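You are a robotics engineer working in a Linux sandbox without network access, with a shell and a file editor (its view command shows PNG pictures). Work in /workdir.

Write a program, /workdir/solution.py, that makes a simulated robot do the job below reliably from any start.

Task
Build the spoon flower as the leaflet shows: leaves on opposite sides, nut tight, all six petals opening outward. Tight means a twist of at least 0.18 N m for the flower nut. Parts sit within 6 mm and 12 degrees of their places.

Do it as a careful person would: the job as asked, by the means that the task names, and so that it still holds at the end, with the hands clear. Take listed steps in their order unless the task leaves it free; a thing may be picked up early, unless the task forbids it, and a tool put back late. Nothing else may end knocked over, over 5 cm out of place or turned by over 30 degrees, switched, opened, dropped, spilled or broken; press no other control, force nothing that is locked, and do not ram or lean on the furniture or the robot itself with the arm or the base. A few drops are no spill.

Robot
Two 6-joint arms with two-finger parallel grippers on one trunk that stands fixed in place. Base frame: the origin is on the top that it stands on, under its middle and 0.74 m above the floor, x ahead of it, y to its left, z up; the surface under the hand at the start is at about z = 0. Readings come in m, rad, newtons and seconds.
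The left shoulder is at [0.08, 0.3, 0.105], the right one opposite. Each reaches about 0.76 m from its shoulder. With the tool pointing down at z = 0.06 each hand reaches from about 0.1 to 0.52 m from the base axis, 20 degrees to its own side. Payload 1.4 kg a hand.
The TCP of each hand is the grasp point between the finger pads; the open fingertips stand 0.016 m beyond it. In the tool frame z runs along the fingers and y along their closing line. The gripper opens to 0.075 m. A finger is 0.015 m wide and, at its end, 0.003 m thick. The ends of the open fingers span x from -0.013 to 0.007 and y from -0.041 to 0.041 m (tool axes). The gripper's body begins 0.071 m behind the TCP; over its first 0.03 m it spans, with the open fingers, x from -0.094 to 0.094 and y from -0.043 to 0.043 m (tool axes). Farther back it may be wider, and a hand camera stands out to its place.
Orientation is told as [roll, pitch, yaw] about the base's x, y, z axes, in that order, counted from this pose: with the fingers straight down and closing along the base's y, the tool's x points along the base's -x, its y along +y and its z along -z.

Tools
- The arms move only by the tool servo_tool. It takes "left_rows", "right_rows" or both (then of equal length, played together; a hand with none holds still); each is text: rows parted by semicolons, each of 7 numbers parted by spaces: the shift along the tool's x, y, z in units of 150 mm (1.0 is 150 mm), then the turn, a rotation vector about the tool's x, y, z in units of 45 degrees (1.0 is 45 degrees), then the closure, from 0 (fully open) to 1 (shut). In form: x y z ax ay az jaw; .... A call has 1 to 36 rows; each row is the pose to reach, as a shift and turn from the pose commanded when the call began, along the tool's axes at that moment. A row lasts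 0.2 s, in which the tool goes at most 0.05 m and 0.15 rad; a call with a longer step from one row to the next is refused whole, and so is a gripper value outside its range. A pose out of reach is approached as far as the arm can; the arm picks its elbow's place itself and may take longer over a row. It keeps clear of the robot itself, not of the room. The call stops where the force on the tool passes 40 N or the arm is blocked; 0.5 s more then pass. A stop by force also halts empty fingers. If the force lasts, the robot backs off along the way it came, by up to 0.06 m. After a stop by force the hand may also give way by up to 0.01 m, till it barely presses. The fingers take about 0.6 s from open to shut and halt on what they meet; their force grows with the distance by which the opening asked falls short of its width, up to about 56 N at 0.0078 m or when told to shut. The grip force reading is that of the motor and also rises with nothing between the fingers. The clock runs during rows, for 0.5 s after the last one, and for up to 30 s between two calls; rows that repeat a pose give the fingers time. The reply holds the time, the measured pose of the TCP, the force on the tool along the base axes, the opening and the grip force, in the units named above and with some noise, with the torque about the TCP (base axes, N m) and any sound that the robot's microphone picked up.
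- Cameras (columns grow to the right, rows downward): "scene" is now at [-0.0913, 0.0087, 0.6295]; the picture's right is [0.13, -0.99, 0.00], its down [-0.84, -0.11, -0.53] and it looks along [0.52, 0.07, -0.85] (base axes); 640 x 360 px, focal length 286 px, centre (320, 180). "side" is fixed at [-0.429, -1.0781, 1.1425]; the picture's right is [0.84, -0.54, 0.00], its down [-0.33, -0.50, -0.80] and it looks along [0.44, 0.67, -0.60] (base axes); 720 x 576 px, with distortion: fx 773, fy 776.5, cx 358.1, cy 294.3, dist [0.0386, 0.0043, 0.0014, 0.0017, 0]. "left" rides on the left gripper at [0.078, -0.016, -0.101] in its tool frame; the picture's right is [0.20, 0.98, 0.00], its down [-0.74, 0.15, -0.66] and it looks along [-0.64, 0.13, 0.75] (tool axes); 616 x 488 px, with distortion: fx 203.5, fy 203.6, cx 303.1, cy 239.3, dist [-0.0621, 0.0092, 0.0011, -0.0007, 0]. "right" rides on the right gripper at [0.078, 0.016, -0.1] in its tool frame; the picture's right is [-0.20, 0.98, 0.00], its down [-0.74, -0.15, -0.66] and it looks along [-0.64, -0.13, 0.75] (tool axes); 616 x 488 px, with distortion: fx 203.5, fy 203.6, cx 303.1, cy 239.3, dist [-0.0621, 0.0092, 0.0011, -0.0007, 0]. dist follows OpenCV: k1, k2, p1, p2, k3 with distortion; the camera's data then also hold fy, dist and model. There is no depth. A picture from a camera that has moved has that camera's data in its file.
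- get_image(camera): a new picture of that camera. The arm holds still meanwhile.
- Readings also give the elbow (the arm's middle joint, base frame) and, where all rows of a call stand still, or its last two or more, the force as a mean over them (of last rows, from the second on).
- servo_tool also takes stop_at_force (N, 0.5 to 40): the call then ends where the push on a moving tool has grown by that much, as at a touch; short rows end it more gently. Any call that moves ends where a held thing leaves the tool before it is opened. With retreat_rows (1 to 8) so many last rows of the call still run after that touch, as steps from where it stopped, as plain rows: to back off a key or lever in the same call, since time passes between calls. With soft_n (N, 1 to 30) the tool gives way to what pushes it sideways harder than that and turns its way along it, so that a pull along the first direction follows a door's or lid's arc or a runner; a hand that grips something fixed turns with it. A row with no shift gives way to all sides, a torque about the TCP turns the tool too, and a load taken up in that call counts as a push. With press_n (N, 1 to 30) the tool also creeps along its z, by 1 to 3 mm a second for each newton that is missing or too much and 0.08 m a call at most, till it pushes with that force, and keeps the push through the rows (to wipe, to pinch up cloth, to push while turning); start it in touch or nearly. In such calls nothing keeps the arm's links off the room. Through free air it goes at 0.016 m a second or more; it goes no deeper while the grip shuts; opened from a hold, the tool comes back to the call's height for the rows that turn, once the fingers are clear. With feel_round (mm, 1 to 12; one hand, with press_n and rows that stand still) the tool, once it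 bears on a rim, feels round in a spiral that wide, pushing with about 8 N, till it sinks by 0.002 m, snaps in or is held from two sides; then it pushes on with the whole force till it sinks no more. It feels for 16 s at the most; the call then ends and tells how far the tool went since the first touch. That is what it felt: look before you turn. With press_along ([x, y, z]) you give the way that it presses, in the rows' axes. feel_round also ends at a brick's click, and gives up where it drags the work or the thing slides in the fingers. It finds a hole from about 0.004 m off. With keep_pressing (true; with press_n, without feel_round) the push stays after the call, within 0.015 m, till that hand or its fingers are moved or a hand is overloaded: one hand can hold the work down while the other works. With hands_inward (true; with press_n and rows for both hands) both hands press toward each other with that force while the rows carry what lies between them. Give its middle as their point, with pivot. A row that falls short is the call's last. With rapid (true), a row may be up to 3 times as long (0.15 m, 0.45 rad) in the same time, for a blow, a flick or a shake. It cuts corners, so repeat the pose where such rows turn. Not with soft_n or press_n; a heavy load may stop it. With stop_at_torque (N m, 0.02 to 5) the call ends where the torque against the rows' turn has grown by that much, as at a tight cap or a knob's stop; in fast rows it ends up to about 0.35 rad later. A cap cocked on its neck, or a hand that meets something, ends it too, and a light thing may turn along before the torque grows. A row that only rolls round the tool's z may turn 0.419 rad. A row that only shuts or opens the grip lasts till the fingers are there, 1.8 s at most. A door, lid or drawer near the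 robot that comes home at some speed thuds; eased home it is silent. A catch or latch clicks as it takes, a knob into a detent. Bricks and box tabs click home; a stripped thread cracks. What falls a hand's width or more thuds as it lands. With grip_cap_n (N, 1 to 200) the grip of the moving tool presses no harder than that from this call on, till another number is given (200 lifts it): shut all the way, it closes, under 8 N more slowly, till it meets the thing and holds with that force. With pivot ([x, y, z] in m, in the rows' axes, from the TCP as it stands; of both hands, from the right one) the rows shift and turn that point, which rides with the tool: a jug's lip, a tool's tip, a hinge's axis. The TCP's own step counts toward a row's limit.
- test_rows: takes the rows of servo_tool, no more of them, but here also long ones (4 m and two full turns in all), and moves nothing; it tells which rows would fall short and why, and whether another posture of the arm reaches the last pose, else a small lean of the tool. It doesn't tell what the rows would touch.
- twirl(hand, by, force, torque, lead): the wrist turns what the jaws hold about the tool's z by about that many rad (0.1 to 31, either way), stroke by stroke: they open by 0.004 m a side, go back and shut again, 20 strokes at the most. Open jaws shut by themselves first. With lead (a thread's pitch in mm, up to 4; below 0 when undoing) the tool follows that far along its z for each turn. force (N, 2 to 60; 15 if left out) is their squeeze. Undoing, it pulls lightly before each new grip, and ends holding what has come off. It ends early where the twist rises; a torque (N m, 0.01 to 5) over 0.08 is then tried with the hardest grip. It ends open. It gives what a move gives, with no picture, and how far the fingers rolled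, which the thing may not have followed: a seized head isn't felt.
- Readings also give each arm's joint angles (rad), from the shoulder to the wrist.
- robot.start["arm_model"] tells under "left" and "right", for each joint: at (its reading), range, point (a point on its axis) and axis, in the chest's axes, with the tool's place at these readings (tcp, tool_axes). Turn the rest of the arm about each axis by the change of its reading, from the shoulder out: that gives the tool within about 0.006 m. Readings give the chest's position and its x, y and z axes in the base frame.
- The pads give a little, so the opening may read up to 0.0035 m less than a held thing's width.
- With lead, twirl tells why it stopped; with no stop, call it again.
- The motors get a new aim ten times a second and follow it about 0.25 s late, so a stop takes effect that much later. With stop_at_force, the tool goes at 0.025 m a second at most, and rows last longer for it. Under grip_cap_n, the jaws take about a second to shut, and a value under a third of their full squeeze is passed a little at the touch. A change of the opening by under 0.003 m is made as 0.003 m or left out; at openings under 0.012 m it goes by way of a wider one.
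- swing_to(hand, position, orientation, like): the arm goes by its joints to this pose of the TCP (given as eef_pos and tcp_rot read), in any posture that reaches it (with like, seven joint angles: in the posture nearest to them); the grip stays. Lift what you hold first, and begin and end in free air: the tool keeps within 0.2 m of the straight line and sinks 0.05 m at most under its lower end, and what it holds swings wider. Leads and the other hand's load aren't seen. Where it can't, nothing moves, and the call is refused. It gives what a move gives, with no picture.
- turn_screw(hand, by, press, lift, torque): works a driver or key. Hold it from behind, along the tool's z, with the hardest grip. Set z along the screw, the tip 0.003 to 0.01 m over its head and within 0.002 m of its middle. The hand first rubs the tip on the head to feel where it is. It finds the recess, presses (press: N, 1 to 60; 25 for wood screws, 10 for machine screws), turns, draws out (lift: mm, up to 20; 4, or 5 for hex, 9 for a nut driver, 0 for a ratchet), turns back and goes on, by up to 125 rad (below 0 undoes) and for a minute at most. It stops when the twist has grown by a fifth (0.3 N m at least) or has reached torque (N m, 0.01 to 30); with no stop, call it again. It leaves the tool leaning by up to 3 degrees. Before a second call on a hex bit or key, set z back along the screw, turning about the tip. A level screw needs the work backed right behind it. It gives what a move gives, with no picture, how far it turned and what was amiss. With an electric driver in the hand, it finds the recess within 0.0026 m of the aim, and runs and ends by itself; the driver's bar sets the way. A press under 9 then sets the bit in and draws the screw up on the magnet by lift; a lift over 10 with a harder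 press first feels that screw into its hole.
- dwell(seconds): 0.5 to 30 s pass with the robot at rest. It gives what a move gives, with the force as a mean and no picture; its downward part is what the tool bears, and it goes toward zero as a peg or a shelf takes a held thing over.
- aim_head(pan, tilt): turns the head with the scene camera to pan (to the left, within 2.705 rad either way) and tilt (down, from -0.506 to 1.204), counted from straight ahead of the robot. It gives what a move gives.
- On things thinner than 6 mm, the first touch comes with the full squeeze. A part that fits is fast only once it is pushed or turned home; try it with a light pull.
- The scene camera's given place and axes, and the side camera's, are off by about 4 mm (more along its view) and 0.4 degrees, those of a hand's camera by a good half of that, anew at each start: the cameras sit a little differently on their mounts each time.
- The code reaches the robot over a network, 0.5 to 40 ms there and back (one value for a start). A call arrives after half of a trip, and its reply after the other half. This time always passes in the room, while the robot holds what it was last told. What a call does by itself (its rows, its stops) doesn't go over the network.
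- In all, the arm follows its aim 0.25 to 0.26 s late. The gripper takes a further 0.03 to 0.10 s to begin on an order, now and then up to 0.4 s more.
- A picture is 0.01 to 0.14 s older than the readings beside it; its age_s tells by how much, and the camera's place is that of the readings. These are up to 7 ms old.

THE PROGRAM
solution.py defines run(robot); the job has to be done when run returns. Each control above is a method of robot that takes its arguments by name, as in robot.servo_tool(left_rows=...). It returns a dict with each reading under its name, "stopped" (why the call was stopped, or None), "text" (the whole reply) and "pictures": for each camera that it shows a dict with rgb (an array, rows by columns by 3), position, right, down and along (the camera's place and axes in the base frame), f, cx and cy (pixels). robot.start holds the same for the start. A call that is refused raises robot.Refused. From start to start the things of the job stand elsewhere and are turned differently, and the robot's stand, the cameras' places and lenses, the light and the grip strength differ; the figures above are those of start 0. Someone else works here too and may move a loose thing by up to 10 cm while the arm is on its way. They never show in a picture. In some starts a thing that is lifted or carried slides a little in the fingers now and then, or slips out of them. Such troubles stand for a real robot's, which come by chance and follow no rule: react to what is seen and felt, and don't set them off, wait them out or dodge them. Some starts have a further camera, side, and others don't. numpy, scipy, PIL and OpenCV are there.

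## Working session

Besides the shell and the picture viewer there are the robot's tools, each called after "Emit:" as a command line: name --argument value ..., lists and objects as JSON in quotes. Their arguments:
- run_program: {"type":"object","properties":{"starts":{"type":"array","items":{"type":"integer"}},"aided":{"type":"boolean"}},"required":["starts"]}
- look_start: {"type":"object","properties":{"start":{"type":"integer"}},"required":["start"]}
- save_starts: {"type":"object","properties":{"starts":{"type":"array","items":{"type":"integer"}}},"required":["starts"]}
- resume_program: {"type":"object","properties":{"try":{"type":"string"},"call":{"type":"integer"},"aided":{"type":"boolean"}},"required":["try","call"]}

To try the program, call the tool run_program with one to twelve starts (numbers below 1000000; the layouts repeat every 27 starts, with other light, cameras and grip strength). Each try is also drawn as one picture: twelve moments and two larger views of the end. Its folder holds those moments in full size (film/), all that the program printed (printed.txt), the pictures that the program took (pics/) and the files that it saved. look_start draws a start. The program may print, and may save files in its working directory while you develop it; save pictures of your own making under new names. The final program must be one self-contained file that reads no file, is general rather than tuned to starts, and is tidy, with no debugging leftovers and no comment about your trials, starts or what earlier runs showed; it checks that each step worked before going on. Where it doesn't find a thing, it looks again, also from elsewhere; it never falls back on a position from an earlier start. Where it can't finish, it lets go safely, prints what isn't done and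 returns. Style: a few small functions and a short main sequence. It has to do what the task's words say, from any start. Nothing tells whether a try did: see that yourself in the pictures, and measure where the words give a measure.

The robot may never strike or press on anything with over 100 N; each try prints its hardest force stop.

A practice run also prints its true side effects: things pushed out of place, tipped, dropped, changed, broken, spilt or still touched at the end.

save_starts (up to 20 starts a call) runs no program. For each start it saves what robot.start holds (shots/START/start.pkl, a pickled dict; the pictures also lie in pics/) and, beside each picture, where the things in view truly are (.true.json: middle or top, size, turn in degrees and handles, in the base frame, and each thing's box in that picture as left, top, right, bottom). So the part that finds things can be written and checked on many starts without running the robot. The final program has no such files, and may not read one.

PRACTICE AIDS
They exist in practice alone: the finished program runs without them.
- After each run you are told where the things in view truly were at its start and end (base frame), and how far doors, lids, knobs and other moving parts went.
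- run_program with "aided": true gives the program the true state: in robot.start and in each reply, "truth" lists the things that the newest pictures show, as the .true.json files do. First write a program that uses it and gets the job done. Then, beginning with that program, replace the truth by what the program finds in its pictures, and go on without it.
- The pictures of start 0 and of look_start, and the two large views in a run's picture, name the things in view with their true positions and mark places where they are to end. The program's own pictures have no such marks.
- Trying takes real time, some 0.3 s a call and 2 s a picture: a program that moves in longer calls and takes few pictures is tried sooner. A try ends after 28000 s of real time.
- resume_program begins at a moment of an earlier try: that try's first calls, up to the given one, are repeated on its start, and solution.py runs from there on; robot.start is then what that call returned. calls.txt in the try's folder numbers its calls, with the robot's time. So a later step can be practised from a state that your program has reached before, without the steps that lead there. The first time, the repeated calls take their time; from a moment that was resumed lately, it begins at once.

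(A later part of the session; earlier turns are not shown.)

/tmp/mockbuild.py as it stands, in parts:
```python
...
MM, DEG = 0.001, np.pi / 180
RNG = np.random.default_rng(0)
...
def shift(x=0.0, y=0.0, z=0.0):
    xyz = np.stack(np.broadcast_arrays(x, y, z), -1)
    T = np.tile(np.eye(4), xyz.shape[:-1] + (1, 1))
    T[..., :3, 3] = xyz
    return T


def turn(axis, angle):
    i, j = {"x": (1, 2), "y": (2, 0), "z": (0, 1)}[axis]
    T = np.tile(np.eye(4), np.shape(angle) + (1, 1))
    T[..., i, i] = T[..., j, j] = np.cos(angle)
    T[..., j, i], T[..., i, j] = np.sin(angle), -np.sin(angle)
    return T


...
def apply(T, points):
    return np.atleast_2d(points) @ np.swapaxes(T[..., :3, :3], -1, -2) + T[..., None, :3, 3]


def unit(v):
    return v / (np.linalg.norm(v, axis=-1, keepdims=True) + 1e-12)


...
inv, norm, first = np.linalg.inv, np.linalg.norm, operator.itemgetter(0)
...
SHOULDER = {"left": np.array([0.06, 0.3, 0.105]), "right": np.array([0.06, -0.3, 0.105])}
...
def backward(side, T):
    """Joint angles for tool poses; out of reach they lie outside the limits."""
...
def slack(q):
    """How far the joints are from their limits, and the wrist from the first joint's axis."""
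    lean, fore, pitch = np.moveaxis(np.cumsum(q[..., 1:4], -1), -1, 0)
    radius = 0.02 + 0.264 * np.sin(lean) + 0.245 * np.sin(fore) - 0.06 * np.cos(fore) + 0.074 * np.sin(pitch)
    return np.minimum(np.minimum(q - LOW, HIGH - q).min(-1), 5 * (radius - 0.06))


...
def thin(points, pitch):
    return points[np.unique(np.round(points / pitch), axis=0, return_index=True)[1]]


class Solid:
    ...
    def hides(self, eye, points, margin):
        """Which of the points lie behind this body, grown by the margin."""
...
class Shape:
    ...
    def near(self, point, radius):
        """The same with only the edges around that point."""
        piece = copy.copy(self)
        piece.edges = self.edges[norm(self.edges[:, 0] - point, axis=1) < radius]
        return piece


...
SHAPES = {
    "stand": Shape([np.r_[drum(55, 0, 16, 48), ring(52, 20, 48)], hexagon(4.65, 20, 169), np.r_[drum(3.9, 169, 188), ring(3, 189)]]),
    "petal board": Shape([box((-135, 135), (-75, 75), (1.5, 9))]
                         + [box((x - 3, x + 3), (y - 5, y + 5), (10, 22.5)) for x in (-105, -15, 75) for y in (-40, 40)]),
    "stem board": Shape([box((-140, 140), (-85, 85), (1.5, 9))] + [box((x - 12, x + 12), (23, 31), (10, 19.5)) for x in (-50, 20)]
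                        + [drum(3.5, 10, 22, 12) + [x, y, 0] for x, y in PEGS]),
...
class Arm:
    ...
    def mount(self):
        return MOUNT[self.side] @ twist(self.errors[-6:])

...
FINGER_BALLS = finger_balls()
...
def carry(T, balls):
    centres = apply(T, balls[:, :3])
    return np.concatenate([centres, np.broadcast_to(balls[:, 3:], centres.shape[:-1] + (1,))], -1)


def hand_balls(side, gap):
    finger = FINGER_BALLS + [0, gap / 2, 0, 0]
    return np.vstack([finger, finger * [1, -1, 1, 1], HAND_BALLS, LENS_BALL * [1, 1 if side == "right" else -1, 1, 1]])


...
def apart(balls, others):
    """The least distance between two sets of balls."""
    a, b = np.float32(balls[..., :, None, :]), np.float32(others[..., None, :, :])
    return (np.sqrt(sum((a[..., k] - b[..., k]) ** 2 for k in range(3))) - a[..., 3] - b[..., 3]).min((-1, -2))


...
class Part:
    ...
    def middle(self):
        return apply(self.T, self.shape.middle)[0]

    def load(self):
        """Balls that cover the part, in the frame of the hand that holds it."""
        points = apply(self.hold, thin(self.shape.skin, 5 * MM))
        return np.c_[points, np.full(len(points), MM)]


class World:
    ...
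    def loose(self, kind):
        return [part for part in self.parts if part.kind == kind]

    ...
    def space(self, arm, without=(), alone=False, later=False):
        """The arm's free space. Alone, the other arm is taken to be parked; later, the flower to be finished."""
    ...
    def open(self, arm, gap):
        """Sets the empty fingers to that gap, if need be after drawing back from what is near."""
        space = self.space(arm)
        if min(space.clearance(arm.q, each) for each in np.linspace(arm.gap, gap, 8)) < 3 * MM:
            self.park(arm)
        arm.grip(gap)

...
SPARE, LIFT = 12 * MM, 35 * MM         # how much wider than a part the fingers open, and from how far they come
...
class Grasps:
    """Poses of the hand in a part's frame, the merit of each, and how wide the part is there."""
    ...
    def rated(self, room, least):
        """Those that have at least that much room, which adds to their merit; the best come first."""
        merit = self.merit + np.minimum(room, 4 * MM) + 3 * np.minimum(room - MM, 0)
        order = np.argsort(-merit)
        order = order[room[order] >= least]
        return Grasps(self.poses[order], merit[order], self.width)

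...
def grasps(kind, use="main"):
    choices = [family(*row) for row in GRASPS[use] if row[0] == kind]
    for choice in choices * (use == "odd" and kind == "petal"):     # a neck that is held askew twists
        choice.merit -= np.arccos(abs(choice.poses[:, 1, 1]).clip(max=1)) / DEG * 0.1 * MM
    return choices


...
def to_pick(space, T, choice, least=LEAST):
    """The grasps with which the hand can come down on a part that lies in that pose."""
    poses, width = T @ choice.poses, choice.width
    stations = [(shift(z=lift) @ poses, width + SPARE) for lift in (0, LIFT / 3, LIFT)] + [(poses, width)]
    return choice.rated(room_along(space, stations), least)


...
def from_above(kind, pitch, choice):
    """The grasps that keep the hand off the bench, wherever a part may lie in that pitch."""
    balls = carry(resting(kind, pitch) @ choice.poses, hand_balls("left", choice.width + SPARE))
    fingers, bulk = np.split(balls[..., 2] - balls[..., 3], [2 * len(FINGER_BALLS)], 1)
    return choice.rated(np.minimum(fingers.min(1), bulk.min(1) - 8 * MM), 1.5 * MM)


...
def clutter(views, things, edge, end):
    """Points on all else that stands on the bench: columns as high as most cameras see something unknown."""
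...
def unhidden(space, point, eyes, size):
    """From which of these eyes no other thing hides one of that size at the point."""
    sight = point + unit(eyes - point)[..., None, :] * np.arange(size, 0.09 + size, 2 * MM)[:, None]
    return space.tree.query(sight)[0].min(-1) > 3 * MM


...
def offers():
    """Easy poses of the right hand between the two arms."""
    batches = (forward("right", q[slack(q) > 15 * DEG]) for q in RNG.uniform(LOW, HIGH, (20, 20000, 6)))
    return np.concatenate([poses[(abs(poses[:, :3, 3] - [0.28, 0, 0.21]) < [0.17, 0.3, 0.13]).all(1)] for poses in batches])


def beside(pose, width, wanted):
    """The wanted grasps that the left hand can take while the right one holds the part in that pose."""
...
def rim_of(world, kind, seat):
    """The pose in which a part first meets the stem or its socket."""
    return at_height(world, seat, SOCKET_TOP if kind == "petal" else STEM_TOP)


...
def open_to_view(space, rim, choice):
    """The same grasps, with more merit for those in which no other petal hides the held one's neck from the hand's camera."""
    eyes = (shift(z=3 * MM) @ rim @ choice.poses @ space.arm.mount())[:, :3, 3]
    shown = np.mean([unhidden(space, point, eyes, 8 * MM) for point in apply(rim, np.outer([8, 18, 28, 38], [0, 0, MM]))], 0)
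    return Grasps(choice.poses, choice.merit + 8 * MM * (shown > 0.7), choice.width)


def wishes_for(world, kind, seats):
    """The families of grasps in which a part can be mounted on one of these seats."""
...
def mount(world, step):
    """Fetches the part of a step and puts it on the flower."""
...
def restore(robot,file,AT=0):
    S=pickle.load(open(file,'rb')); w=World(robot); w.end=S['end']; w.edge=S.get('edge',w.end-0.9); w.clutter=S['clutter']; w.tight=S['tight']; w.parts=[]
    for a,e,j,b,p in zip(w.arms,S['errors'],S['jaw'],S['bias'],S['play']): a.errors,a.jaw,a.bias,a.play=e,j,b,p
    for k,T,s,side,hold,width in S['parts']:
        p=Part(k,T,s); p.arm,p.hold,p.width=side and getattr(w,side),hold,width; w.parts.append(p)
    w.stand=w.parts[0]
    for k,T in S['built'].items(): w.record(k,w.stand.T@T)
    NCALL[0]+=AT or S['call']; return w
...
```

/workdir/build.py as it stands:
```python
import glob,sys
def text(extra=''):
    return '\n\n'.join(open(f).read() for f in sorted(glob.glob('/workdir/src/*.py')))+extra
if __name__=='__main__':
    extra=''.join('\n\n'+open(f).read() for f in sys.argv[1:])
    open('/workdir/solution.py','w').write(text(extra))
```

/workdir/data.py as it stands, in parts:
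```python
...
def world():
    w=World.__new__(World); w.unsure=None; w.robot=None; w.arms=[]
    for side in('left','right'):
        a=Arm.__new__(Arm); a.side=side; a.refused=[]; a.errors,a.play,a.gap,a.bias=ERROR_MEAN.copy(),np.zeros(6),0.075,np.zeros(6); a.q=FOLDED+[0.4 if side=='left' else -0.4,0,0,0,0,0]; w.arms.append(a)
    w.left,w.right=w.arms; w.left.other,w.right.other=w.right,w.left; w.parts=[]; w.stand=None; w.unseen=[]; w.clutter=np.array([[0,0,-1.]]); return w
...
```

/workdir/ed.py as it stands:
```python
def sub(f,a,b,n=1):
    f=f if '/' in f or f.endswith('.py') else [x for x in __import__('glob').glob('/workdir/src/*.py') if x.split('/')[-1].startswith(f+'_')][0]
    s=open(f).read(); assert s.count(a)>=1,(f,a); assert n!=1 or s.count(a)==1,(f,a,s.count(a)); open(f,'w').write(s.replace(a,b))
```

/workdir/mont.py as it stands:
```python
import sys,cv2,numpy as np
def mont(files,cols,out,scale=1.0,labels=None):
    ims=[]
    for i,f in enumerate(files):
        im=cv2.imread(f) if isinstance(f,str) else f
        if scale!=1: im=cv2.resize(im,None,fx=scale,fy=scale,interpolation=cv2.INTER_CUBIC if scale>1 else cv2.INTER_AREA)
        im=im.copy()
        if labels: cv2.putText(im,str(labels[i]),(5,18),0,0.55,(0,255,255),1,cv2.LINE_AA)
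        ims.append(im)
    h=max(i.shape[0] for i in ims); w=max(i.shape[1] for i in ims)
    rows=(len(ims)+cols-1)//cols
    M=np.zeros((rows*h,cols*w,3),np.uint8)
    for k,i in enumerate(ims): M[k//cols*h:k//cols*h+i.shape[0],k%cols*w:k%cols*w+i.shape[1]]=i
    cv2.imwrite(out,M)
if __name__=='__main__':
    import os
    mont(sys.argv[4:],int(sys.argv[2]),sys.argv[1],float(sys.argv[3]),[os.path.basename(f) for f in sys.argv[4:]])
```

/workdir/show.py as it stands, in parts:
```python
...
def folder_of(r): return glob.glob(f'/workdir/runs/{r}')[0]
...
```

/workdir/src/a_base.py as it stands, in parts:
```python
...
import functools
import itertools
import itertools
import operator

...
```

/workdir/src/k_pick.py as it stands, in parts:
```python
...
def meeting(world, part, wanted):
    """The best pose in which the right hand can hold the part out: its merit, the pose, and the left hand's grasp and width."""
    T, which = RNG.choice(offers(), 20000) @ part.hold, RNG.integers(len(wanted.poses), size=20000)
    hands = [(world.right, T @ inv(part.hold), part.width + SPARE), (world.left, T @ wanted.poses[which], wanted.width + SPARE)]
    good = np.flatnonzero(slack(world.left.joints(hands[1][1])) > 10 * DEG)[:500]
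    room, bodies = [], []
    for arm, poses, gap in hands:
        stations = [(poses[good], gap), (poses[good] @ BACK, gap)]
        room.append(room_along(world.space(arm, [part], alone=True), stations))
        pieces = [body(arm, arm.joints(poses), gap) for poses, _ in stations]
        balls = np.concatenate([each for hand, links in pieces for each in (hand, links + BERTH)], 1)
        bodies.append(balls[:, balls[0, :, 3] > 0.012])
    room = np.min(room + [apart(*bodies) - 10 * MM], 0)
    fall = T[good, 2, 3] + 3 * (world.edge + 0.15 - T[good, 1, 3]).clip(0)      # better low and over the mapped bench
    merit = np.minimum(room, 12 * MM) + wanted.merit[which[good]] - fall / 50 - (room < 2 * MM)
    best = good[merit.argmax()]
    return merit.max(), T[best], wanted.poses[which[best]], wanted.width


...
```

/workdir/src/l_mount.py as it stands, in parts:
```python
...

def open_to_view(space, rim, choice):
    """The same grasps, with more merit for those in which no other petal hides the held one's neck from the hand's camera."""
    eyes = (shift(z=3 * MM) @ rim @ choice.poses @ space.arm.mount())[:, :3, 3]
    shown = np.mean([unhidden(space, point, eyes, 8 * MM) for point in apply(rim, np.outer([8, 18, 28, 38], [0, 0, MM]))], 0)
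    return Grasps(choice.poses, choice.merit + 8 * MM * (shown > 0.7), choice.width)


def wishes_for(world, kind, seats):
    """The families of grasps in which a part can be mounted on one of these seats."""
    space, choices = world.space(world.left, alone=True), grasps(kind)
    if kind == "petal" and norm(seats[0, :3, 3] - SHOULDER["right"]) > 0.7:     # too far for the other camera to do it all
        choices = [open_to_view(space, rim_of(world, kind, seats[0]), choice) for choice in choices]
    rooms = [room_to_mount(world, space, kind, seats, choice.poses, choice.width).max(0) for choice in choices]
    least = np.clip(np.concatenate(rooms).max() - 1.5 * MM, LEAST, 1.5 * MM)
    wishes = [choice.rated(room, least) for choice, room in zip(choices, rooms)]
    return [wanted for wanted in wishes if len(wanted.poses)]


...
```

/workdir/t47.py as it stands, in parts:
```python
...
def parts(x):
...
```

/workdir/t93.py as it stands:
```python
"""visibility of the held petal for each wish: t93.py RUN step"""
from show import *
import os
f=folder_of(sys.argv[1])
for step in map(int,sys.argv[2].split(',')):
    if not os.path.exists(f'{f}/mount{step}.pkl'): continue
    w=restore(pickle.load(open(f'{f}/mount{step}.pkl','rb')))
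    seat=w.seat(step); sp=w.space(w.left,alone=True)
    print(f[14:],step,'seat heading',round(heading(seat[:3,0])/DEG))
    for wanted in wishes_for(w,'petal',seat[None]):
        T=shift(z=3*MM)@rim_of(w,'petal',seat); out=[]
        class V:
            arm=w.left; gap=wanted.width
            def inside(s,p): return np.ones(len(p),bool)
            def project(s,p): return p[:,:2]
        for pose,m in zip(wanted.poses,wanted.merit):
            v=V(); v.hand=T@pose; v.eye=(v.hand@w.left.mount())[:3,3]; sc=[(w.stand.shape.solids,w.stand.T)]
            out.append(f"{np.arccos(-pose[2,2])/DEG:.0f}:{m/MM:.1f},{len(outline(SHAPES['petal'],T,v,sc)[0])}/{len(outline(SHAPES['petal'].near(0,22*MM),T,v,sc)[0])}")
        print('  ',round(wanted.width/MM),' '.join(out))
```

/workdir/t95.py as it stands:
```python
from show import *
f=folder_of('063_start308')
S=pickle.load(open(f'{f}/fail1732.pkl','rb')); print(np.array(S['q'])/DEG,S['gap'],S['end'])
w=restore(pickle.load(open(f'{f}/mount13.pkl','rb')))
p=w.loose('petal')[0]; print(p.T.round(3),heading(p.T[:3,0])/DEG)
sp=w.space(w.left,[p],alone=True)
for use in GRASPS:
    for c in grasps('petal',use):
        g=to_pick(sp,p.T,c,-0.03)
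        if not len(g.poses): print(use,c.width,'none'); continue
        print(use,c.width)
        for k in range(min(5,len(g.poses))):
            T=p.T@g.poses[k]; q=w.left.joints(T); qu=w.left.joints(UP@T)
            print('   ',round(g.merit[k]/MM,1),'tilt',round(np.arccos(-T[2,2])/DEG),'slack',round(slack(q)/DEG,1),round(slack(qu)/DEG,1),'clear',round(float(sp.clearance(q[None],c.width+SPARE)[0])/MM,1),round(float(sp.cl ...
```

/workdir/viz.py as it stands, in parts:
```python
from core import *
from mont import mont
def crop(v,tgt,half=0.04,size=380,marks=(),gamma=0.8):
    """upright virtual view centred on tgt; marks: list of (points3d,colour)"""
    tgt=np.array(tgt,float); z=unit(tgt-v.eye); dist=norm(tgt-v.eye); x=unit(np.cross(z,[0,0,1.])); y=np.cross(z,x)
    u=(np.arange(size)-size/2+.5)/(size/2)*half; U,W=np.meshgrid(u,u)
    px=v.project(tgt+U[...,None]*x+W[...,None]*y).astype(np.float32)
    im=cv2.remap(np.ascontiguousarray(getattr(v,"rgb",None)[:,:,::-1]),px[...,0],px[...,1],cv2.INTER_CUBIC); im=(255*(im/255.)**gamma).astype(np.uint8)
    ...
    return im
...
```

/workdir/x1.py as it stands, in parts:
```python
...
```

View /workdir/v/a.png

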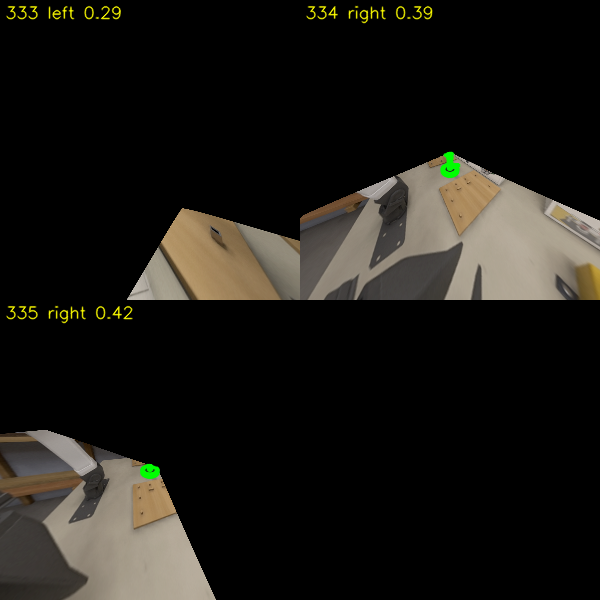

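```bash
cd /workdir; sed -i 's/mount13.pkl/mount12.pkl/; s/p=w.loose(.petal.)\[0\]/p=max(w.loose("petal"),key=lambda p:p.middle[0])/' t95.py; OMP_NUM_THREADS=1 timeout 100 python3 t95.py; python3 - <<'E'
import pickle,cv2,numpy as np
ims=[]
for n in (333,374):
    p=pickle.load(open(f'/workdir/runs/063_start308/view{n}.pkl','rb'))[0]
    ims.append(cv2.imdecode(p['rgb'],1)[...,::-1])
cv2.imwrite('/workdir/v/a.png',np.hstack(ims))
E
grep -n -E "^(17[12][0-9]|173[0-3]) " runs/063_start308/calls.txt | cut -c1-200 | tail -12
```

```text
[[ 42.72  55.04  67.5   10.93  15.26 -99.19]
 [-25.29 -19.76  74.6   79.54  -0.03  -0.25]] [0.0, 0.0179] 0.71
[[ 0.17  0.94  0.28  0.59]
 [-0.5   0.33 -0.8   0.69]
 [-0.85  0.    0.53  0.  ]
 [ 0.    0.    0.    1.  ]] -70.91977396999503
main 0.036000000000000004 none
main 0.007 none
other 0.006 none
odd 0.0055
    -17.7 tilt 48 slack 19.2 19.2 clear -2.0 0.5 [ 43.  55.  67.  11.  15. -99.] [585. 672.  19.]
    -20.5 tilt 53 slack 15.3 15.3 clear -2.6 5.7 [  43.   53.   76.   -1.   14. -103.] [585. 671.  18.]
    -40.1 tilt 50 slack 20.2 20.2 clear -7.7 -7.7 [ 45.  57.  65.  10.  23. -98.] [585. 673.  18.]
    -50.7 tilt 53 slack 21.0 21.0 clear -10.4 -12.4 [ 46.  60.  62.  10.  30. -97.] [584. 674.  18.]
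    -51.8 tilt 43 slack 23.2 18.5 clear -10.7 -10.7 [ 43.  60.  55.  25.  16. -95.] [586. 673.  20.]
1722:1722 4376.2 s servo_tool
1723:1723 4376.2 s get_image
1724:1724 4379.2 s servo_tool
1725:1725 4382.3 s servo_tool
1726:1726 4385.4 s servo_tool
1727:1727 4388.3 s servo_tool
1728:1728 4391.3 s servo_tool
1729:1729 4394.2 s servo_tool
1730:1730 4396.7 s servo_tool
1731:1731 4399.6 s servo_tool
1732:1732 4401.5 s servo_tool
1733:1733 4403.6 s servo_tool
```

View /workdir/v/a.png

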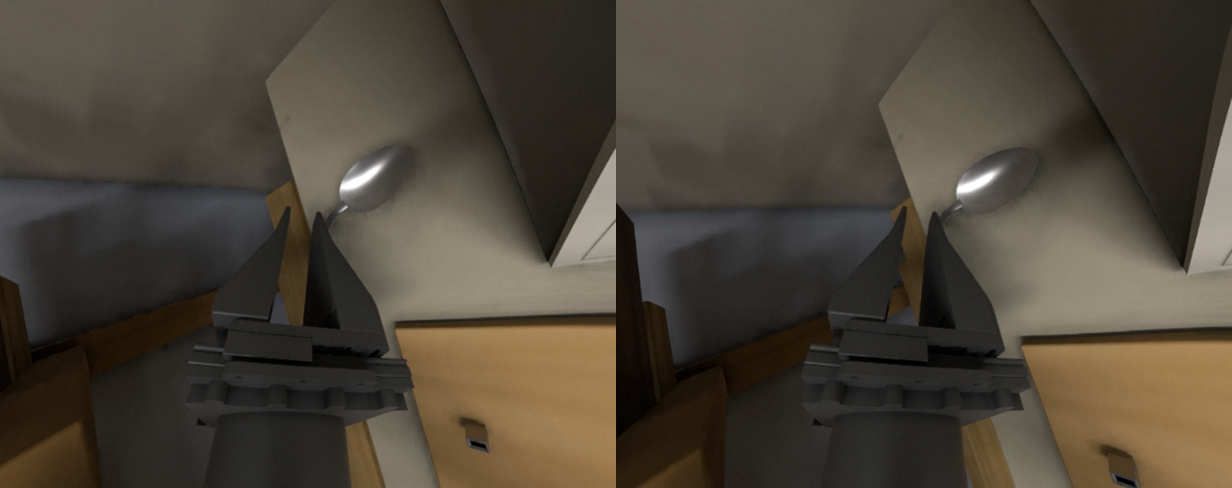

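```bash
cd /workdir; export OMP_NUM_THREADS=1; grep -n -A14 "def hides" src/c_shapes.py; grep -n -A32 "^class Shape" src/c_shapes.py; (timeout 100 python3 t88.py 063_start319 11 | cut -c1-260) & (timeout 100 python3 t88.py 063_start304 11,13 | cut -c1-260 > /tmp/o.txt); wait; cat /tmp/o.txt; grep -E "MOUNT 1[1-3]|meeting|take|FAILED" runs/063_start319/log.txt | tail -32 | cut -c1-170; grep -B12 -E "not in its place" runs/063_start320/log.txt | cut -c1-170
```

```text
38:    def hides(self, eye, points, margin):
39-        """Which of the points lie behind this body, grown by the margin."""
40-        height = self.planes[:, :3] @ eye + self.planes[:, 3] - margin
41-        rate = (points - eye) @ self.planes[:, :3].T
42-        with np.errstate(divide="ignore", invalid="ignore"):
43-            t = -height / rate
44-        return np.where(rate < 0, t, 0).max(1) < np.where(rate >= 0, t, 1).min(1).clip(max=1)
45-
46-
47-def box(x, y, z):
48-    return np.array(list(itertools.product(x, y, z)), float)
49-
50-
51-def ring(radius, z, n=24, phase=0.0):
52-    angle = phase + np.arange(n) * 2 * np.pi / n
72:class Shape:
73-    """A thing: convex solids and the rims of the holes in their tops."""
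74-
75-    def __init__(self, solids, rims=()):
76-        self.solids = [Solid(points) for points in solids]
77-        self.points = np.vstack([s.points for s in self.solids])
78-        lids = [Solid(np.r_[rim, rim - [0, 0, 10]], 1.5).edges for rim in rims]
79-        self.middle = (self.points.min(0) + self.points.max(0)) / 2
80-        self.skin = np.vstack([s.skin() for s in self.solids])
81-        self.edges = np.vstack([s.edges for s in self.solids] + [e[(abs(e[:, 1, 2]) < 0.5) & (e[:, 0, 2] > e[:, 0, 2].mean())]
82-                                                                 for e in lids])
83-
84-    def joined(self, other, T):
85-        """The same with another shape on it in that pose."""
86-        both = copy.copy(self)
87-        edges = other.edges @ T[:3, :3].T + np.outer([1, 0, 0, 0], T[:3, 3])
88-        both.solids, both.edges = self.solids + [solid.placed(T) for solid in other.solids], np.r_[self.edges, edges]
89-        both.points, both.skin = np.r_[self.points, apply(T, other.points)], np.r_[self.skin, apply(T, other.skin)]
90-        return both
91-
92-    def near(self, point, radius):
93-        """The same with only the edges around that point."""
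94-        piece = copy.copy(self)
95-        piece.edges = self.edges[norm(self.edges[:, 0] - point, axis=1) < radius]
96-        return piece
97-
98-
99-def bar(p, q, width, thickness):
100-    """A bar between two points (x, z)."""
101-    across = unit(np.array([q[1] - p[1], 0, p[0] - q[0]])) * thickness / 2
102-    return [np.array([x, y, z]) + side * across for x, z in (p, q) for y in (-width / 2, width / 2) for side in (-1, 1)]
103-
104-
063_start319 11 seat heading 143 0.858
  wish 0.007 11.8 right 15 7.8 [96, 90, 84, 78, 102, 72]
      96 -> 0.007 13.8 45 ['45:16', '67:7', '72:7', '76:7', '81:6', '85:5']
      72 -> 0.007 17.1 45 ['45:16', '67:7', '72:7', '76:7', '81:6', '85:5']
063_start304 11 seat heading 145 0.857
  wish 0.007 11.8 right 15 7.8 [96, 90, 84, 78, 102, 72]
      96 -> 0.007 15.5 45 ['45:16', '43:13', '67:7', '72:7', '76:7', '81:6', '85:6', '90:5']
      72 -> 0.007 16.7 45 ['45:16', '43:14', '67:7', '72:7', '76:7', '81:6', '85:6', '90:5']
063_start304 13 seat heading -95 0.831
  wish 0.007 11.8 right 8 7.0 [84, 78, 72, 30, 42, 90]
      84 -> 0.007 11.8 41 ['41:13', '43:11', '45:9', '72:3', '67:2', '76:2', '81:1']
      72 -> 0.007 15.4 41 ['45:13', '43:12', '41:12', '72:2', '76:2', '67:1', '81:-0']
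 2278 c1381 v294   take left petal [173.19 551.58   3.15] tilt 2 rel 60 merit 11.9
 2371 c1448 v310   take left petal [384.94 665.46  18.26] tilt 28 rel 102 merit 7.9
 2406 c1475 v311   take right petal [170.55  61.57   8.07] tilt 4 rel 126 merit 10.3
 2423 c1492 v312    meeting 25 [362.32 110.41 107.9 ] rel 40 0.036000000000000004 0
 2423 c1492 v312    meeting 22 [259.5    8.19 132.44] rel 40 0.007 0
 2553 c1584 v334   take left petal [ 85.28 666.89   3.42] tilt 2 rel 56 merit 7.9
 2584 c1608 v335   take right petal [174.38  78.56   3.16] tilt 28 rel 30 merit 8.5
 2600 c1624 v336    meeting 19 [178.32  35.84  80.86] rel 67 0.007 0
 2793 c1751 v370 MOUNT 11 petal
 2794 c1751 v370   take left petal [308.81 192.46   3.02] tilt 44 rel 102 merit 7.9
 2822 c1774 v371   take right petal [250.06  43.68   3.16] tilt 44 rel 102 merit 11.9
 2835 c1787 v372    meeting 14 [304.47 119.27 216.99] rel 76 0.007 0
 2958 c1852 v386 FAILED in measure the petal has swung in the grip ['measure'] [39 44 45 42 42 48 44 41] []
 3157 c1972 v423 FAILED in measure the petal has swung in the grip ['measure'] [41 49 50 49 49 50 49 35] []
 3262 c2028 v436 FAILED in measure the petal has swung in the grip ['measure'] [38 49 51 50 52 50 50 11] []
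 3542 c2185 v478 MOUNT 11 petal
 3543 c2185 v478   take left petal [444.4  144.99   3.24] tilt 10 rel 48 merit 7.0
 3579 c2212 v479   take right petal [243.83  38.8    3.16] tilt 26 rel 84 merit 11.2
 3597 c2230 v480    meeting 19 [319.57  49.86 311.37] rel 45 0.007 0
 3810 c2359 v519 FAILED in mount the petal is not in its place ['mount'] [] []
 4509 c2573 v580 MOUNT 11 petal
 4511 c2573 v580   take left petal [465.45 532.83   3.08] tilt 14 rel 72 merit 6.2
 4537 c2597 v581   take right petal [330.47 152.8    3.16] tilt 44 rel 102 merit 11.9
 4552 c2614 v582    meeting 16 [258.76 170.57  71.49] rel 85 0.007 1
 4625 c2659 v590 FAILED in measure the petal has swung in the grip ['measure'] [29 39 40 37 39 37 38 39] []
 4675 c2690 v597 FAILED in measure the petal has swung in the grip ['measure'] [39 42 42 41 44 41 44 17] []
 4785 c2757 v615 MOUNT 12 petal
 4786 c2757 v615   take left petal [303.79 652.49  13.17] tilt 40 rel 18 merit 3.8
 4827 c2785 v616   take left petal [151.79  43.24   3.16] tilt 2 rel 60 merit 10.2
 5108 c2983 v678 FAILED in measure the petal has swung in the grip ['measure'] [43 51 50 50 53 51 49 49] []
 5308 c3101 v718 FAILED in measure the petal has swung in the grip ['measure'] [24 40 39 40 38 39 42 22] []
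 5516 c3251 v770 FAILED in measure the petal has swung in the grip ['measure'] [18 63 61 60 63 61 63 15] []
 1935 c1142 v188    measure [32 58 58 58 58 58 58 51] off [-2.57 -1.5   4.32 -0.38  0.12 -0.06] hold [ 1.2 -0.  -0.1  0.  -0.   0. ] true-seen [ -36.95  -12.66 -117.89] y
 1949 c1152 v191    measure [29 55 56 56 56 55 55 49] off [-0.71  0.36  5.22 -0.02  0.25  0.1 ] hold [-1.  -0.3  0.1  0.   0.3  0. ] true-seen [ -38.19  -14.91 -118.74] y
 1953 c1155 v191      press 1.5 [-1.2  0.6 -1.3]
 1965 c1161 v194    measure [55 53 58 60 48] off [-2.22  1.43 -2.66  0.2   0.52 -0.02] hold [-0.3  0.2  0.4 -0.   0.3  0. ] true-seen [ -36.63  -15.26 -110.77] yaw 0/21 t
 1968 c1163 v194   lowered [-1.19  0.48 -0.31  0.14  0.09 -0.13] [-0.7  1.1]
 1977 c1171 v196    closer 194l0.12 195l0.13 7
 1990 c1179 v198    closer 196l0.13 197r0.13 10
 1996 c1179 v198   HANGING (np.float64(0.54), array([-10.02,  -2.11,   0.64,  -4.76,  20.5 ,  -2.07]))
 1997 c1179 v198   take left petal [398.83 109.92 185.7 ] tilt 36 rel 56 merit 3.9
 2013 c1194 v199    closed [54 52] gap 34.3 moved [ 0.19  0.7   0.27 -0.1  -0.01  1.15] miss [-0.24  0.   -0.21]
 2014 c1195 v199   put left [ 107.78 -161.13    0.38]
 2023 c1203 v199   confirm 8 False []  true-seen [ -38.84  -14.72 -100.41] yaw 0/21 tilt 0/0.0
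 2023 c1203 v199 FAILED in mount the petal is not in its place ['mount'] [] []
```

```bash
cd /workdir; export OMP_NUM_THREADS=1; cat > t96.py <<'E'
from show import *
f=folder_of(sys.argv[1])
for step in map(int,sys.argv[2].split(',')):
    w=restore(pickle.load(open(f'{f}/mount{step}.pkl','rb')))
    seat=w.seat(step); W=wishes_for(w,'petal',seat[None]); wanted=W[0]
    choice=from_above('petal',58,grasps('petal','other')[0])
    for pose,m in zip(choice.poses,choice.merit):
        left, right = hand_balls("left", wanted.width + SPARE), hand_balls("right", choice.width + SPARE)
        for balls in left, right: balls[2 * len(FINGER_BALLS):, 3] += 6 * MM
        room = apart(carry(wanted.poses, left), carry(pose, right)) - 3 * MM
        reached = (slack(backward("left", offers()[:300, None] @ inv(pose) @ wanted.poses)) > 15 * DEG).mean(0)
        print(round(np.arccos(-pose[2,2])/DEG),(pose[:3,3]/MM).round(),round(m/MM,1),(room[:3]/MM).round(1),reached[:3].round(3),round(beside(pose,choice.width,wanted).best/MM,1))
E
timeout 100 python3 t96.py 063_start319 11; grep -E "MOUNT 11" -A32 runs/063_start319/log.txt | sed -n '/3542/,$p' | cut -c1-150 | grep -v closer | head -24
```

```text
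102 [-12.   0.  19.] 3.9 [36.6 36.6 36.6] [0.04 0.1  0.11] 14.6
96 [-12.   0.  20.] 3.8 [35.9 35.9 36. ] [0.06 0.12 0.12] 15.8
90 [-12.   0.  21.] 3.5 [34.9 34.9 35. ] [0.08 0.13 0.13] 15.8
84 [-11.   0.  22.] 3.2 [33.1 33.1 33.1] [0.1  0.13 0.13] 15.8
78 [-11.   0.  23.] 2.9 [31. 31. 31.] [0.12 0.14 0.14] 15.8
72 [-10.   0.  24.] 2.6 [28.3 28.3 28.3] [0.13 0.14 0.15] 15.8
66 [-11.   0.  22.] 2.3 [42.  41.9 42. ] [0.03 0.01 0.01] 13.3
72 [-12.   0.  21.] 2.0 [41.8 41.8 41.9] [0.03 0.02 0.01] 13.3
60 [-11.   0.  23.] 2.0 [42.1 42.1 42.2] [0.03 0.02 0.01] 13.3
54 [-10.   0.  24.] 1.7 [42.4 42.3 42.4] [0.04 0.02 0.01] 13.9
48 [-10.   0.  25.] 1.4 [41.7 41.7 41.7] [0.04 0.02 0.01] 14.6
78 [-12.   0.  19.] 1.4 [41.8 41.7 41.8] [0.03 0.01 0.01] 12.9
42 [-9.  0. 26.] 1.1 [40.2 40.2 40.3] [0.05 0.02 0.01] 14.9
84 [-12.   0.  18.] 0.8 [41.7 41.7 41.8] [0.02 0.01 0.01] 10.8
36 [-8.  0. 27.] 0.8 [28.8 38.  38. ] [0.05 0.02 0.01] 15.6
30 [-7.  0. 28.] 0.5 [13.  35.6 35.7] [0.05 0.01 0.01] 14.9
24 [-7.  0. 29.] 0.2 [-2.6 27.9 32.6] [0.04 0.02 0.01] 0.8
18 [-5.  0. 29.] -0.1 [-19.1  17.1  25.9] [0.04 0.02 0.02] 1.6
12 [-4.  0. 30.] -0.4 [-34.7   9.   19. ] [0.03 0.02 0.02] 2.8
 3542 c2185 v478 MOUNT 11 petal
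 3543 c2185 v478   better place left 1 
 3543 c2185 v478   take left petal [444.4  144.99   3.24] tilt 10 rel 48 merit 7.0
 3567 c2203 v479    closed [63 63] gap 34.2 moved [-0.09 -1.65 -0.1  -0.02 -0.01  0.03] miss [ 0.18 -0.    0.89]
 3568 c2204 v479   put left [238.07  -2.94   0.38]
 3579 c2212 v479   take right petal [243.83  38.8    3.16] tilt 26 rel 84 merit 11.2
 3595 c2229 v480    closed [49 51] gap 5.1 moved [-0.25 -1.07 -0.28  0.79 -0.03 -0.41] miss [-0.79  0.   -0.4 ]
 3597 c2230 v480   hand over
 3597 c2230 v480    meeting 19 [319.57  49.86 311.37] rel 45 0.007 0
 3618 c2243 v481    closed [42 72] gap 6.1 moved [ 0.6  -1.01 -1.12 -1.5   1.12  0.17] miss [-0.87  0.    1.39]
 3647 c2260 v485   inspect [56 54 56 49 56 55 56 56 56] hold [ 0.1  1.5 -0.8  3.5  1.2  0.3] true-seen [124.33 426.92  21.52] yaw 0/23 tilt 0/85.5 27
 3657 c2265 v485   enter [ 57.24   5.57  78.34  72.58  33.89 -13.59]
 3674 c2274 v488    measure [43 52 53 52 54 53 53 54] off [-0.47 -3.77 10.09 -1.7   0.52 -2.6 ] hold [-2.3 -1.1  0.8  1.9  0.1  2.5] true-seen [  31.1
 3687 c2282 v491    measure [57 58 58 58 57 57 55 43] off [-0.05  2.56  2.7   5.53  0.52 -3.96] hold [-3.8  1.5  3.8  0.   7.  -0. ] true-seen [  31.9
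 3703 c2290 v494    measure [55 59 58 58 58 59 59 33] off [-0.04 -0.57  4.08  0.14 -0.12 -0.01] hold [-0.6 -0.   0.2 -0.   0.2 -0. ] true-seen [  32.8
 3707 c2293 v494      press 1.5 [-0.5  0.1 -1.4]
 3715 c2297 v497    measure [50 63 63 63 61 63 62 42] off [-2.83  6.67 -1.57  2.49  1.95 -0.58] hold [ 3.  -0.9 -1.6  1.3  2.3 -1.6] true-seen [  34.9
 3721 c2300 v497      press 1.5 [-1.5 -4.9  1.3]
 3727 c2304 v500    measure [47 61 62 62 62 62 60 38] off [-2.67  5.1  -2.27  0.55  0.62 -0.11] hold [-0.2  0.   0.6  0.  -0.2 -0. ] true-seen [  34.3
 3741 c2313 v503    measure [52 59 58 59 56 60 58 41] off [ 2.31 -2.62  2.52  0.35 -1.38 -0.14] hold [-2.9  0.7  1.1 -1.2  0.2  0.7] true-seen [  32.7
 3749 c2320 v506    measure [61 52 47 60 47] off [-1.67 -0.21  4.04 -0.79  0.11  0.37] hold [ 1.4 -0.8  0.1 -0.  -0.8  0. ] true-seen [  32.33  -23.46
 3759 c2326 v509    measure [54 57 58 58 58 55 57 38] off [ 0.07 -7.85  3.38 -5.55 -0.37  3.98] hold [ 1.7  0.2  1.5  0.  -6.9 -0. ] true-seen [  31.4
 3771 c2334 v512    measure [57 60 62 62 60 62 62 50] off [-1.51  4.41  5.47  2.94  1.35 -1.82] hold [-0.3 -0.1 -1.5  0.8  3.4 -0.8] true-seen [  33.8
 3774 c2337 v512      press 1.5 [-2.8  0.6 -2.8]
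```

```bash
cd /workdir; export OMP_NUM_THREADS=1; python3 - <<'E'
from ed import *
sub('a','import itertools\nimport itertools\n','import itertools\n')
sub('k','''    T, which = RNG.choice(offers(), 20000) @ part.hold, RNG.integers(len(wanted.poses), size=20000)
''','''    odds = np.exp(wanted.merit / (3 * MM))
    T, which = RNG.choice(offers(), 20000) @ part.hold, RNG.choice(len(odds), 20000, p=odds / odds.sum())
''')
sub('l','''def open_to_view(space, rim, choice):
    """The same grasps, with more merit for those in which no other petal hides the held one's neck from the hand's camera."""
    eyes = (shift(z=3 * MM) @ rim @ choice.poses @ space.arm.mount())[:, :3, 3]
    shown = np.mean([unhidden(space, point, eyes, 8 * MM) for point in apply(rim, np.outer([8, 18, 28, 38], [0, 0, MM]))], 0)
    return Grasps(choice.poses, choice.merit + 8 * MM * (shown > 0.7), choice.width)
''','''def open_to_view(world, seat, wanted):
    """The same grasps of a petal, with more merit the less of it the flower hides from the hand's camera as it goes in.
    That counts most where the other camera cannot come near."""
    T = inv(world.stand.T) @ shift(z=3 * MM) @ rim_of(world, "petal", seat)
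    points, eyes = apply(T, thin(SHAPES["petal"].edges[:, 0], 3 * MM)), (T @ wanted.poses @ world.left.mount())[:, :3, 3]
    hidden = [np.any([solid.hides(eye, points, 2 * MM) for solid in world.stand.shape.solids], 0).mean() for eye in eyes]
    worth = 14 * MM if norm(seat[:3, 3] - SHOULDER["right"]) > 0.7 else 2 * MM
    return Grasps(wanted.poses, wanted.merit - worth * np.array(hidden), wanted.width).rated(np.full(len(eyes), MM), 0)
''')
sub('l','''    if kind == "petal" and norm(seats[0, :3, 3] - SHOULDER["right"]) > 0.7:     # too far for the other camera to do it all
        choices = [open_to_view(space, rim_of(world, kind, seats[0]), choice) for choice in choices]
''','')
sub('l','''    return [wanted for wanted in wishes if len(wanted.poses)]
''','''    return [open_to_view(world, seats[0], wanted) if kind == "petal" else wanted for wanted in wishes if len(wanted.poses)]
''')
E
python3 build.py dev2.py x1.py; sed -n 1,12p show.py; (time timeout 100 python3 t93.py 063_start319 8,9,10,11,12 | cut -c1-260) & (timeout 100 python3 t93.py 063_start321 8,9,10,11,12,13 | cut -c1-260 > /tmp/o304.txt; timeout 100 python3 t93.py 063_start308 12,13 | cut -c1-260 >> /tmp/o304.txt); wait; cat /tmp/o304.txt
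```

```text
"""overlay the world's belief on recorded views: show.py RUN first last [half] [cols]; each view is drawn with the state recorded at the following view"""
from data import *
from viz import crop
from mont import mont
import sys
def load_view(folder,n):
    p,a,b,e,S=pickle.load(open(f'{folder}/view{n}.pkl','rb')); w=restore(S); arm=a and getattr(w,a[0])
    v=View(dict(p,rgb=cv2.imdecode(p['rgb'],1)),arm,b); v.n=n
    for q in w.parts:
        if q.arm: q.T=q.arm.pose@q.hold
    return w,v
def folder_of(r): return glob.glob(f'/workdir/runs/{r}')[0]
063_start319 8 seat heading 83
   36 56:3.7,63/0 60:3.6,62/0 52:3.6,65/0 48:3.4,66/0 44:2.6,69/0 64:2.3,53/0 40:0.7,69/0 68:-0.1,42/0 72:-2.9,37/0 76:-6.0,36/0 80:-9.8,28/0 84:-11.9,12/0
   7 99:2.4,136/35 95:1.6,141/41 76:1.2,141/37
063_start319 9 seat heading -157
   36 56:4.9,112/37 60:4.9,112/37 52:4.7,112/37 64:4.7,112/37 48:4.5,112/37 68:4.5,111/37 44:4.3,112/37 72:4.3,111/37 40:4.1,112/37 76:4.1,111/37 36:3.9,119/37 80:3.9,115/41 32:3.7,125/37 84:3.6,115/41 88:3.4,115/41 92:3.2,115/41 28:2.3,114/37 96:1.4,115/41
   7 45:4.8,129/37 45:4.8,63/27 43:4.6,86/16 43:4.6,127/37 43:4.6,73/32 41:4.5,97/21 41:4.5,99/37 41:4.5,122/36 41:4.5,79/34 40:4.5,110/27 40:4.5,119/35 40:4.5,84/36 40:4.5,93/37 39:4.5,113/31 39:4.5,88/37 45:3.1,73/9 43:2.5,102/37
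063_start319 10 seat heading -37
   7 67:4.1,113/37 72:3.9,114/37 76:3.7,111/37 81:3.5,115/37 85:3.2,111/37 90:2.9,117/41 95:2.6,112/38 99:2.3,105/30 104:1.3,96/22
063_start319 11 seat heading 143
   7 45:4.3,116/24 67:-4.7,41/14 72:-7.1,31/17 76:-9.5,23/18 81:-10.2,19/19 85:-11.4,19/19
063_start319 12 seat heading 23
   36 44:1.6,69/0 40:1.5,69/0 48:1.5,66/0 36:1.4,72/0 32:1.3,79/0 28:0.1,82/0 52:-8.0,37/0 60:-10.8,0/0 56:-10.8,14/0 64:-10.9,0/0 68:-11.1,0/0
063_start321 8 seat heading 24
   7 67:4.1,140/37 72:3.9,142/37 76:3.7,141/37 81:3.5,144/37 85:3.2,142/37 90:3.0,139/37 95:2.8,139/37 99:2.5,143/41 104:1.2,131/31
063_start321 9 seat heading 144
   36 36:3.9,118/37 32:3.7,122/37 28:3.1,111/37
   7 45:4.8,70/6 43:4.6,72/33 41:4.5,78/36 45:3.0,69/30
063_start321 10 seat heading -96
   36 56:4.7,63/0 60:4.7,62/0 52:4.5,66/0 64:4.4,54/0 48:4.3,67/0 44:4.1,69/0 68:3.9,43/0 40:3.1,69/0
   7 76:1.2,108/37 95:1.1,113/41 99:0.6,104/32
063_start321 11 seat heading 84
   36 60:3.3,103/2 64:3.2,101/1 68:3.0,113/2 56:3.0,104/4 72:2.5,119/14 60:2.5,111/37 52:2.4,94/7 64:2.4,111/37 68:2.0,111/37
   7 45:4.7,121/29 43:4.6,124/36 41:4.1,122/35
063_start321 12 seat heading -36
   36 48:4.3,67/0 44:4.1,69/0 40:4.0,69/0 36:3.8,72/0 52:3.8,52/0 32:3.6,79/0 28:2.2,84/1
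063_start321 13 seat heading -156
   7 45:4.7,105/37
063_start308 12 seat heading 25
   36 48:3.4,67/0 44:3.2,69/0 40:3.1,70/0 36:2.9,72/0 32:2.8,79/0 28:2.6,84/1 52:-5.1,40/0 56:-9.1,15/0 60:-9.2,0/0 64:-9.4,0/0 68:-9.6,0/0
063_start308 13 seat heading -95
   7 45:4.1,105/36 67:-0.5,56/22 72:-1.7,53/24 76:-3.1,51/25 81:-5.1,49/27 85:-7.3,45/29
real	0m1.486s
user	0m1.412s
sys	0m0.016s
```

```bash
cd /workdir; export OMP_NUM_THREADS=1; cat > t97.py <<'E'
from show import *
f=folder_of('063_start308')
w=restore(pickle.load(open(f'{f}/mount12.pkl','rb')))
p=max(w.loose("petal"),key=lambda p:p.middle[0]); sp=w.space(w.left,[p],alone=True)
print('skin',apply(p.T,p.shape.skin).min(0),apply(p.T,p.shape.skin).max(0),'bowl',apply(p.T,[21.3*MM,0,50.1*MM]))
for q in w.parts[1:3]: print(q.kind,apply(q.T,q.shape.points).min(0),apply(q.T,q.shape.points).max(0))
c=w.clutter[(w.clutter[:,0]>0.5)&(w.clutter[:,1]>0.4)]; print(len(c),c.min(0),c.max(0))
c=c[norm(c[:,:2]-p.middle[:2],axis=1)<0.12]; print(len(c),c.min(0),c.max(0))
b=apply(p.T,[21.3*MM,0,50.1*MM])[0]*[1,1,0]; toward=unit((SHOULDER['left']-b)*[1,1,0])
for d in (0,0.03,0.06):
  out=[]
  for a in range(0,360,20):
    T=shift(*(b+d*toward))@turn('z',a*DEG)@shift(*-b)@p.T
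    out.append(f"{a}:"+'/'.join(f"{max(to_pick(sp,T,c).best/MM,-99):.0f}" for use in('main','other') for c in grasps('petal',use)))
  print(d,' '.join(out))
E
timeout 100 python3 t97.py; grep -n -i -B1 -A6 '"petal"' src/c_shapes.py | cut -c1-170 | head -40; grep -n -A5 "def pointing" src/*.py
```

```text
skin [0.59 0.61 0.  ] [0.63 0.69 0.01] bowl [[0.61 0.64 0.01]]
stem board [0.23 0.13 0.  ] [0.51 0.3  0.02]
petal board [0.23 0.51 0.  ] [0.5  0.66 0.02]
5367 [0.53 0.4  0.  ] [0.73 0.65 0.27]
1374 [0.53 0.54 0.  ] [0.72 0.64 0.26]
0 0:-99/-99/-99 20:-99/-99/-99 40:-99/-99/-99 60:-99/-99/-99 80:-99/-99/2 100:-99/-99/-5 120:-99/-99/-99 140:-99/-99/-99 160:-99/-99/-99 180:-99/-99/-99 200:-99/-99/-99 220:-99/-99/-99 240:-99/-99/-99 260:-99/-99/-99 280:-99/-99/-99 300:-99/-99/-99 320:-99/-99/-99 340:-99/-99/-99
0.03 0:-99/-99/-99 20:-99/-99/-99 40:-99/-99/-99 60:-99/-99/-4 80:-13/-99/4 100:-14/-99/2 120:-99/-99/-99 140:-99/-99/-99 160:-99/-99/-99 180:-99/-99/-99 200:-99/-99/-99 220:-99/-99/-99 240:-99/-99/-99 260:-13/-99/-99 280:-14/-99/-99 300:-99/-99/-99 320:-99/-99/-99 340:-99/-99/-99
0.06 0:-99/-99/-99 20:-99/-99/-99 40:-99/-99/-99 60:-6/-99/4 80:-8/-99/4 100:-12/-99/4 120:-15/-99/-9 140:-99/-99/-99 160:-99/-99/-99 180:-99/-99/-99 200:-99/-99/-99 220:-99/-99/-99 240:-6/-99/-99 260:-8/-99/-18 280:-12/-99/-99 300:-15/-99/-13 320:-99/-99/-99 340:-99/-99/-99
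120-
121:BOWLS = {"leaf": shift(0.0593, 0, 0.0293) @ turn("y", -32 * DEG), "petal": shift(0.0238, 0, 0.0539) @ turn("y", -50.7 * DEG)}
122-PEGS = (-110, -55), (-110, 0), (-110, 55), (-50, 55), (20, 55), (100, -45), (100, 40)
123-SHAPES = {
124-    "stand": Shape([np.r_[drum(55, 0, 16, 48), ring(52, 20, 48)], hexagon(4.65, 20, 169), np.r_[drum(3.9, 169, 188), ring(3, 189)]]),
125-    "petal board": Shape([box((-135, 135), (-75, 75), (1.5, 9))]
126-                         + [box((x - 3, x + 3), (y - 5, y + 5), (10, 22.5)) for x in (-105, -15, 75) for y in (-40, 40)]),
127-    "stem board": Shape([box((-140, 140), (-85, 85), (1.5, 9))] + [box((x - 12, x + 12), (23, 31), (10, 19.5)) for x in (-50, 20)]
--
135-    "nut": Shape([drum(7.8, 0, 13), np.r_[drum(12.5, 14, 25), drum(11.5, 13, 26)]], [ring(4, 26)]),
136:    "petal": Shape([box((-1, 1), (-3.2, 3.2), (0, 24.8)), bar((0, 24.8), (7.3, 32.8), 6.2, 1.8), bowl(BOWLS["petal"], 57.7, 36.7, 0.14)]),
137-}
src/a_base.py:81:def pointing(yaw, tilt):
src/a_base.py-82-    """A hand with level closing line whose fingers lean from straight down toward yaw."""
src/a_base.py-83-    return turn("z", yaw) @ turn("y", -np.asarray(tilt)) @ DOWN
src/a_base.py-84-
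src/a_base.py-85-
src/a_base.py-86-# ---------------------------------------------------------------- kinematics
```

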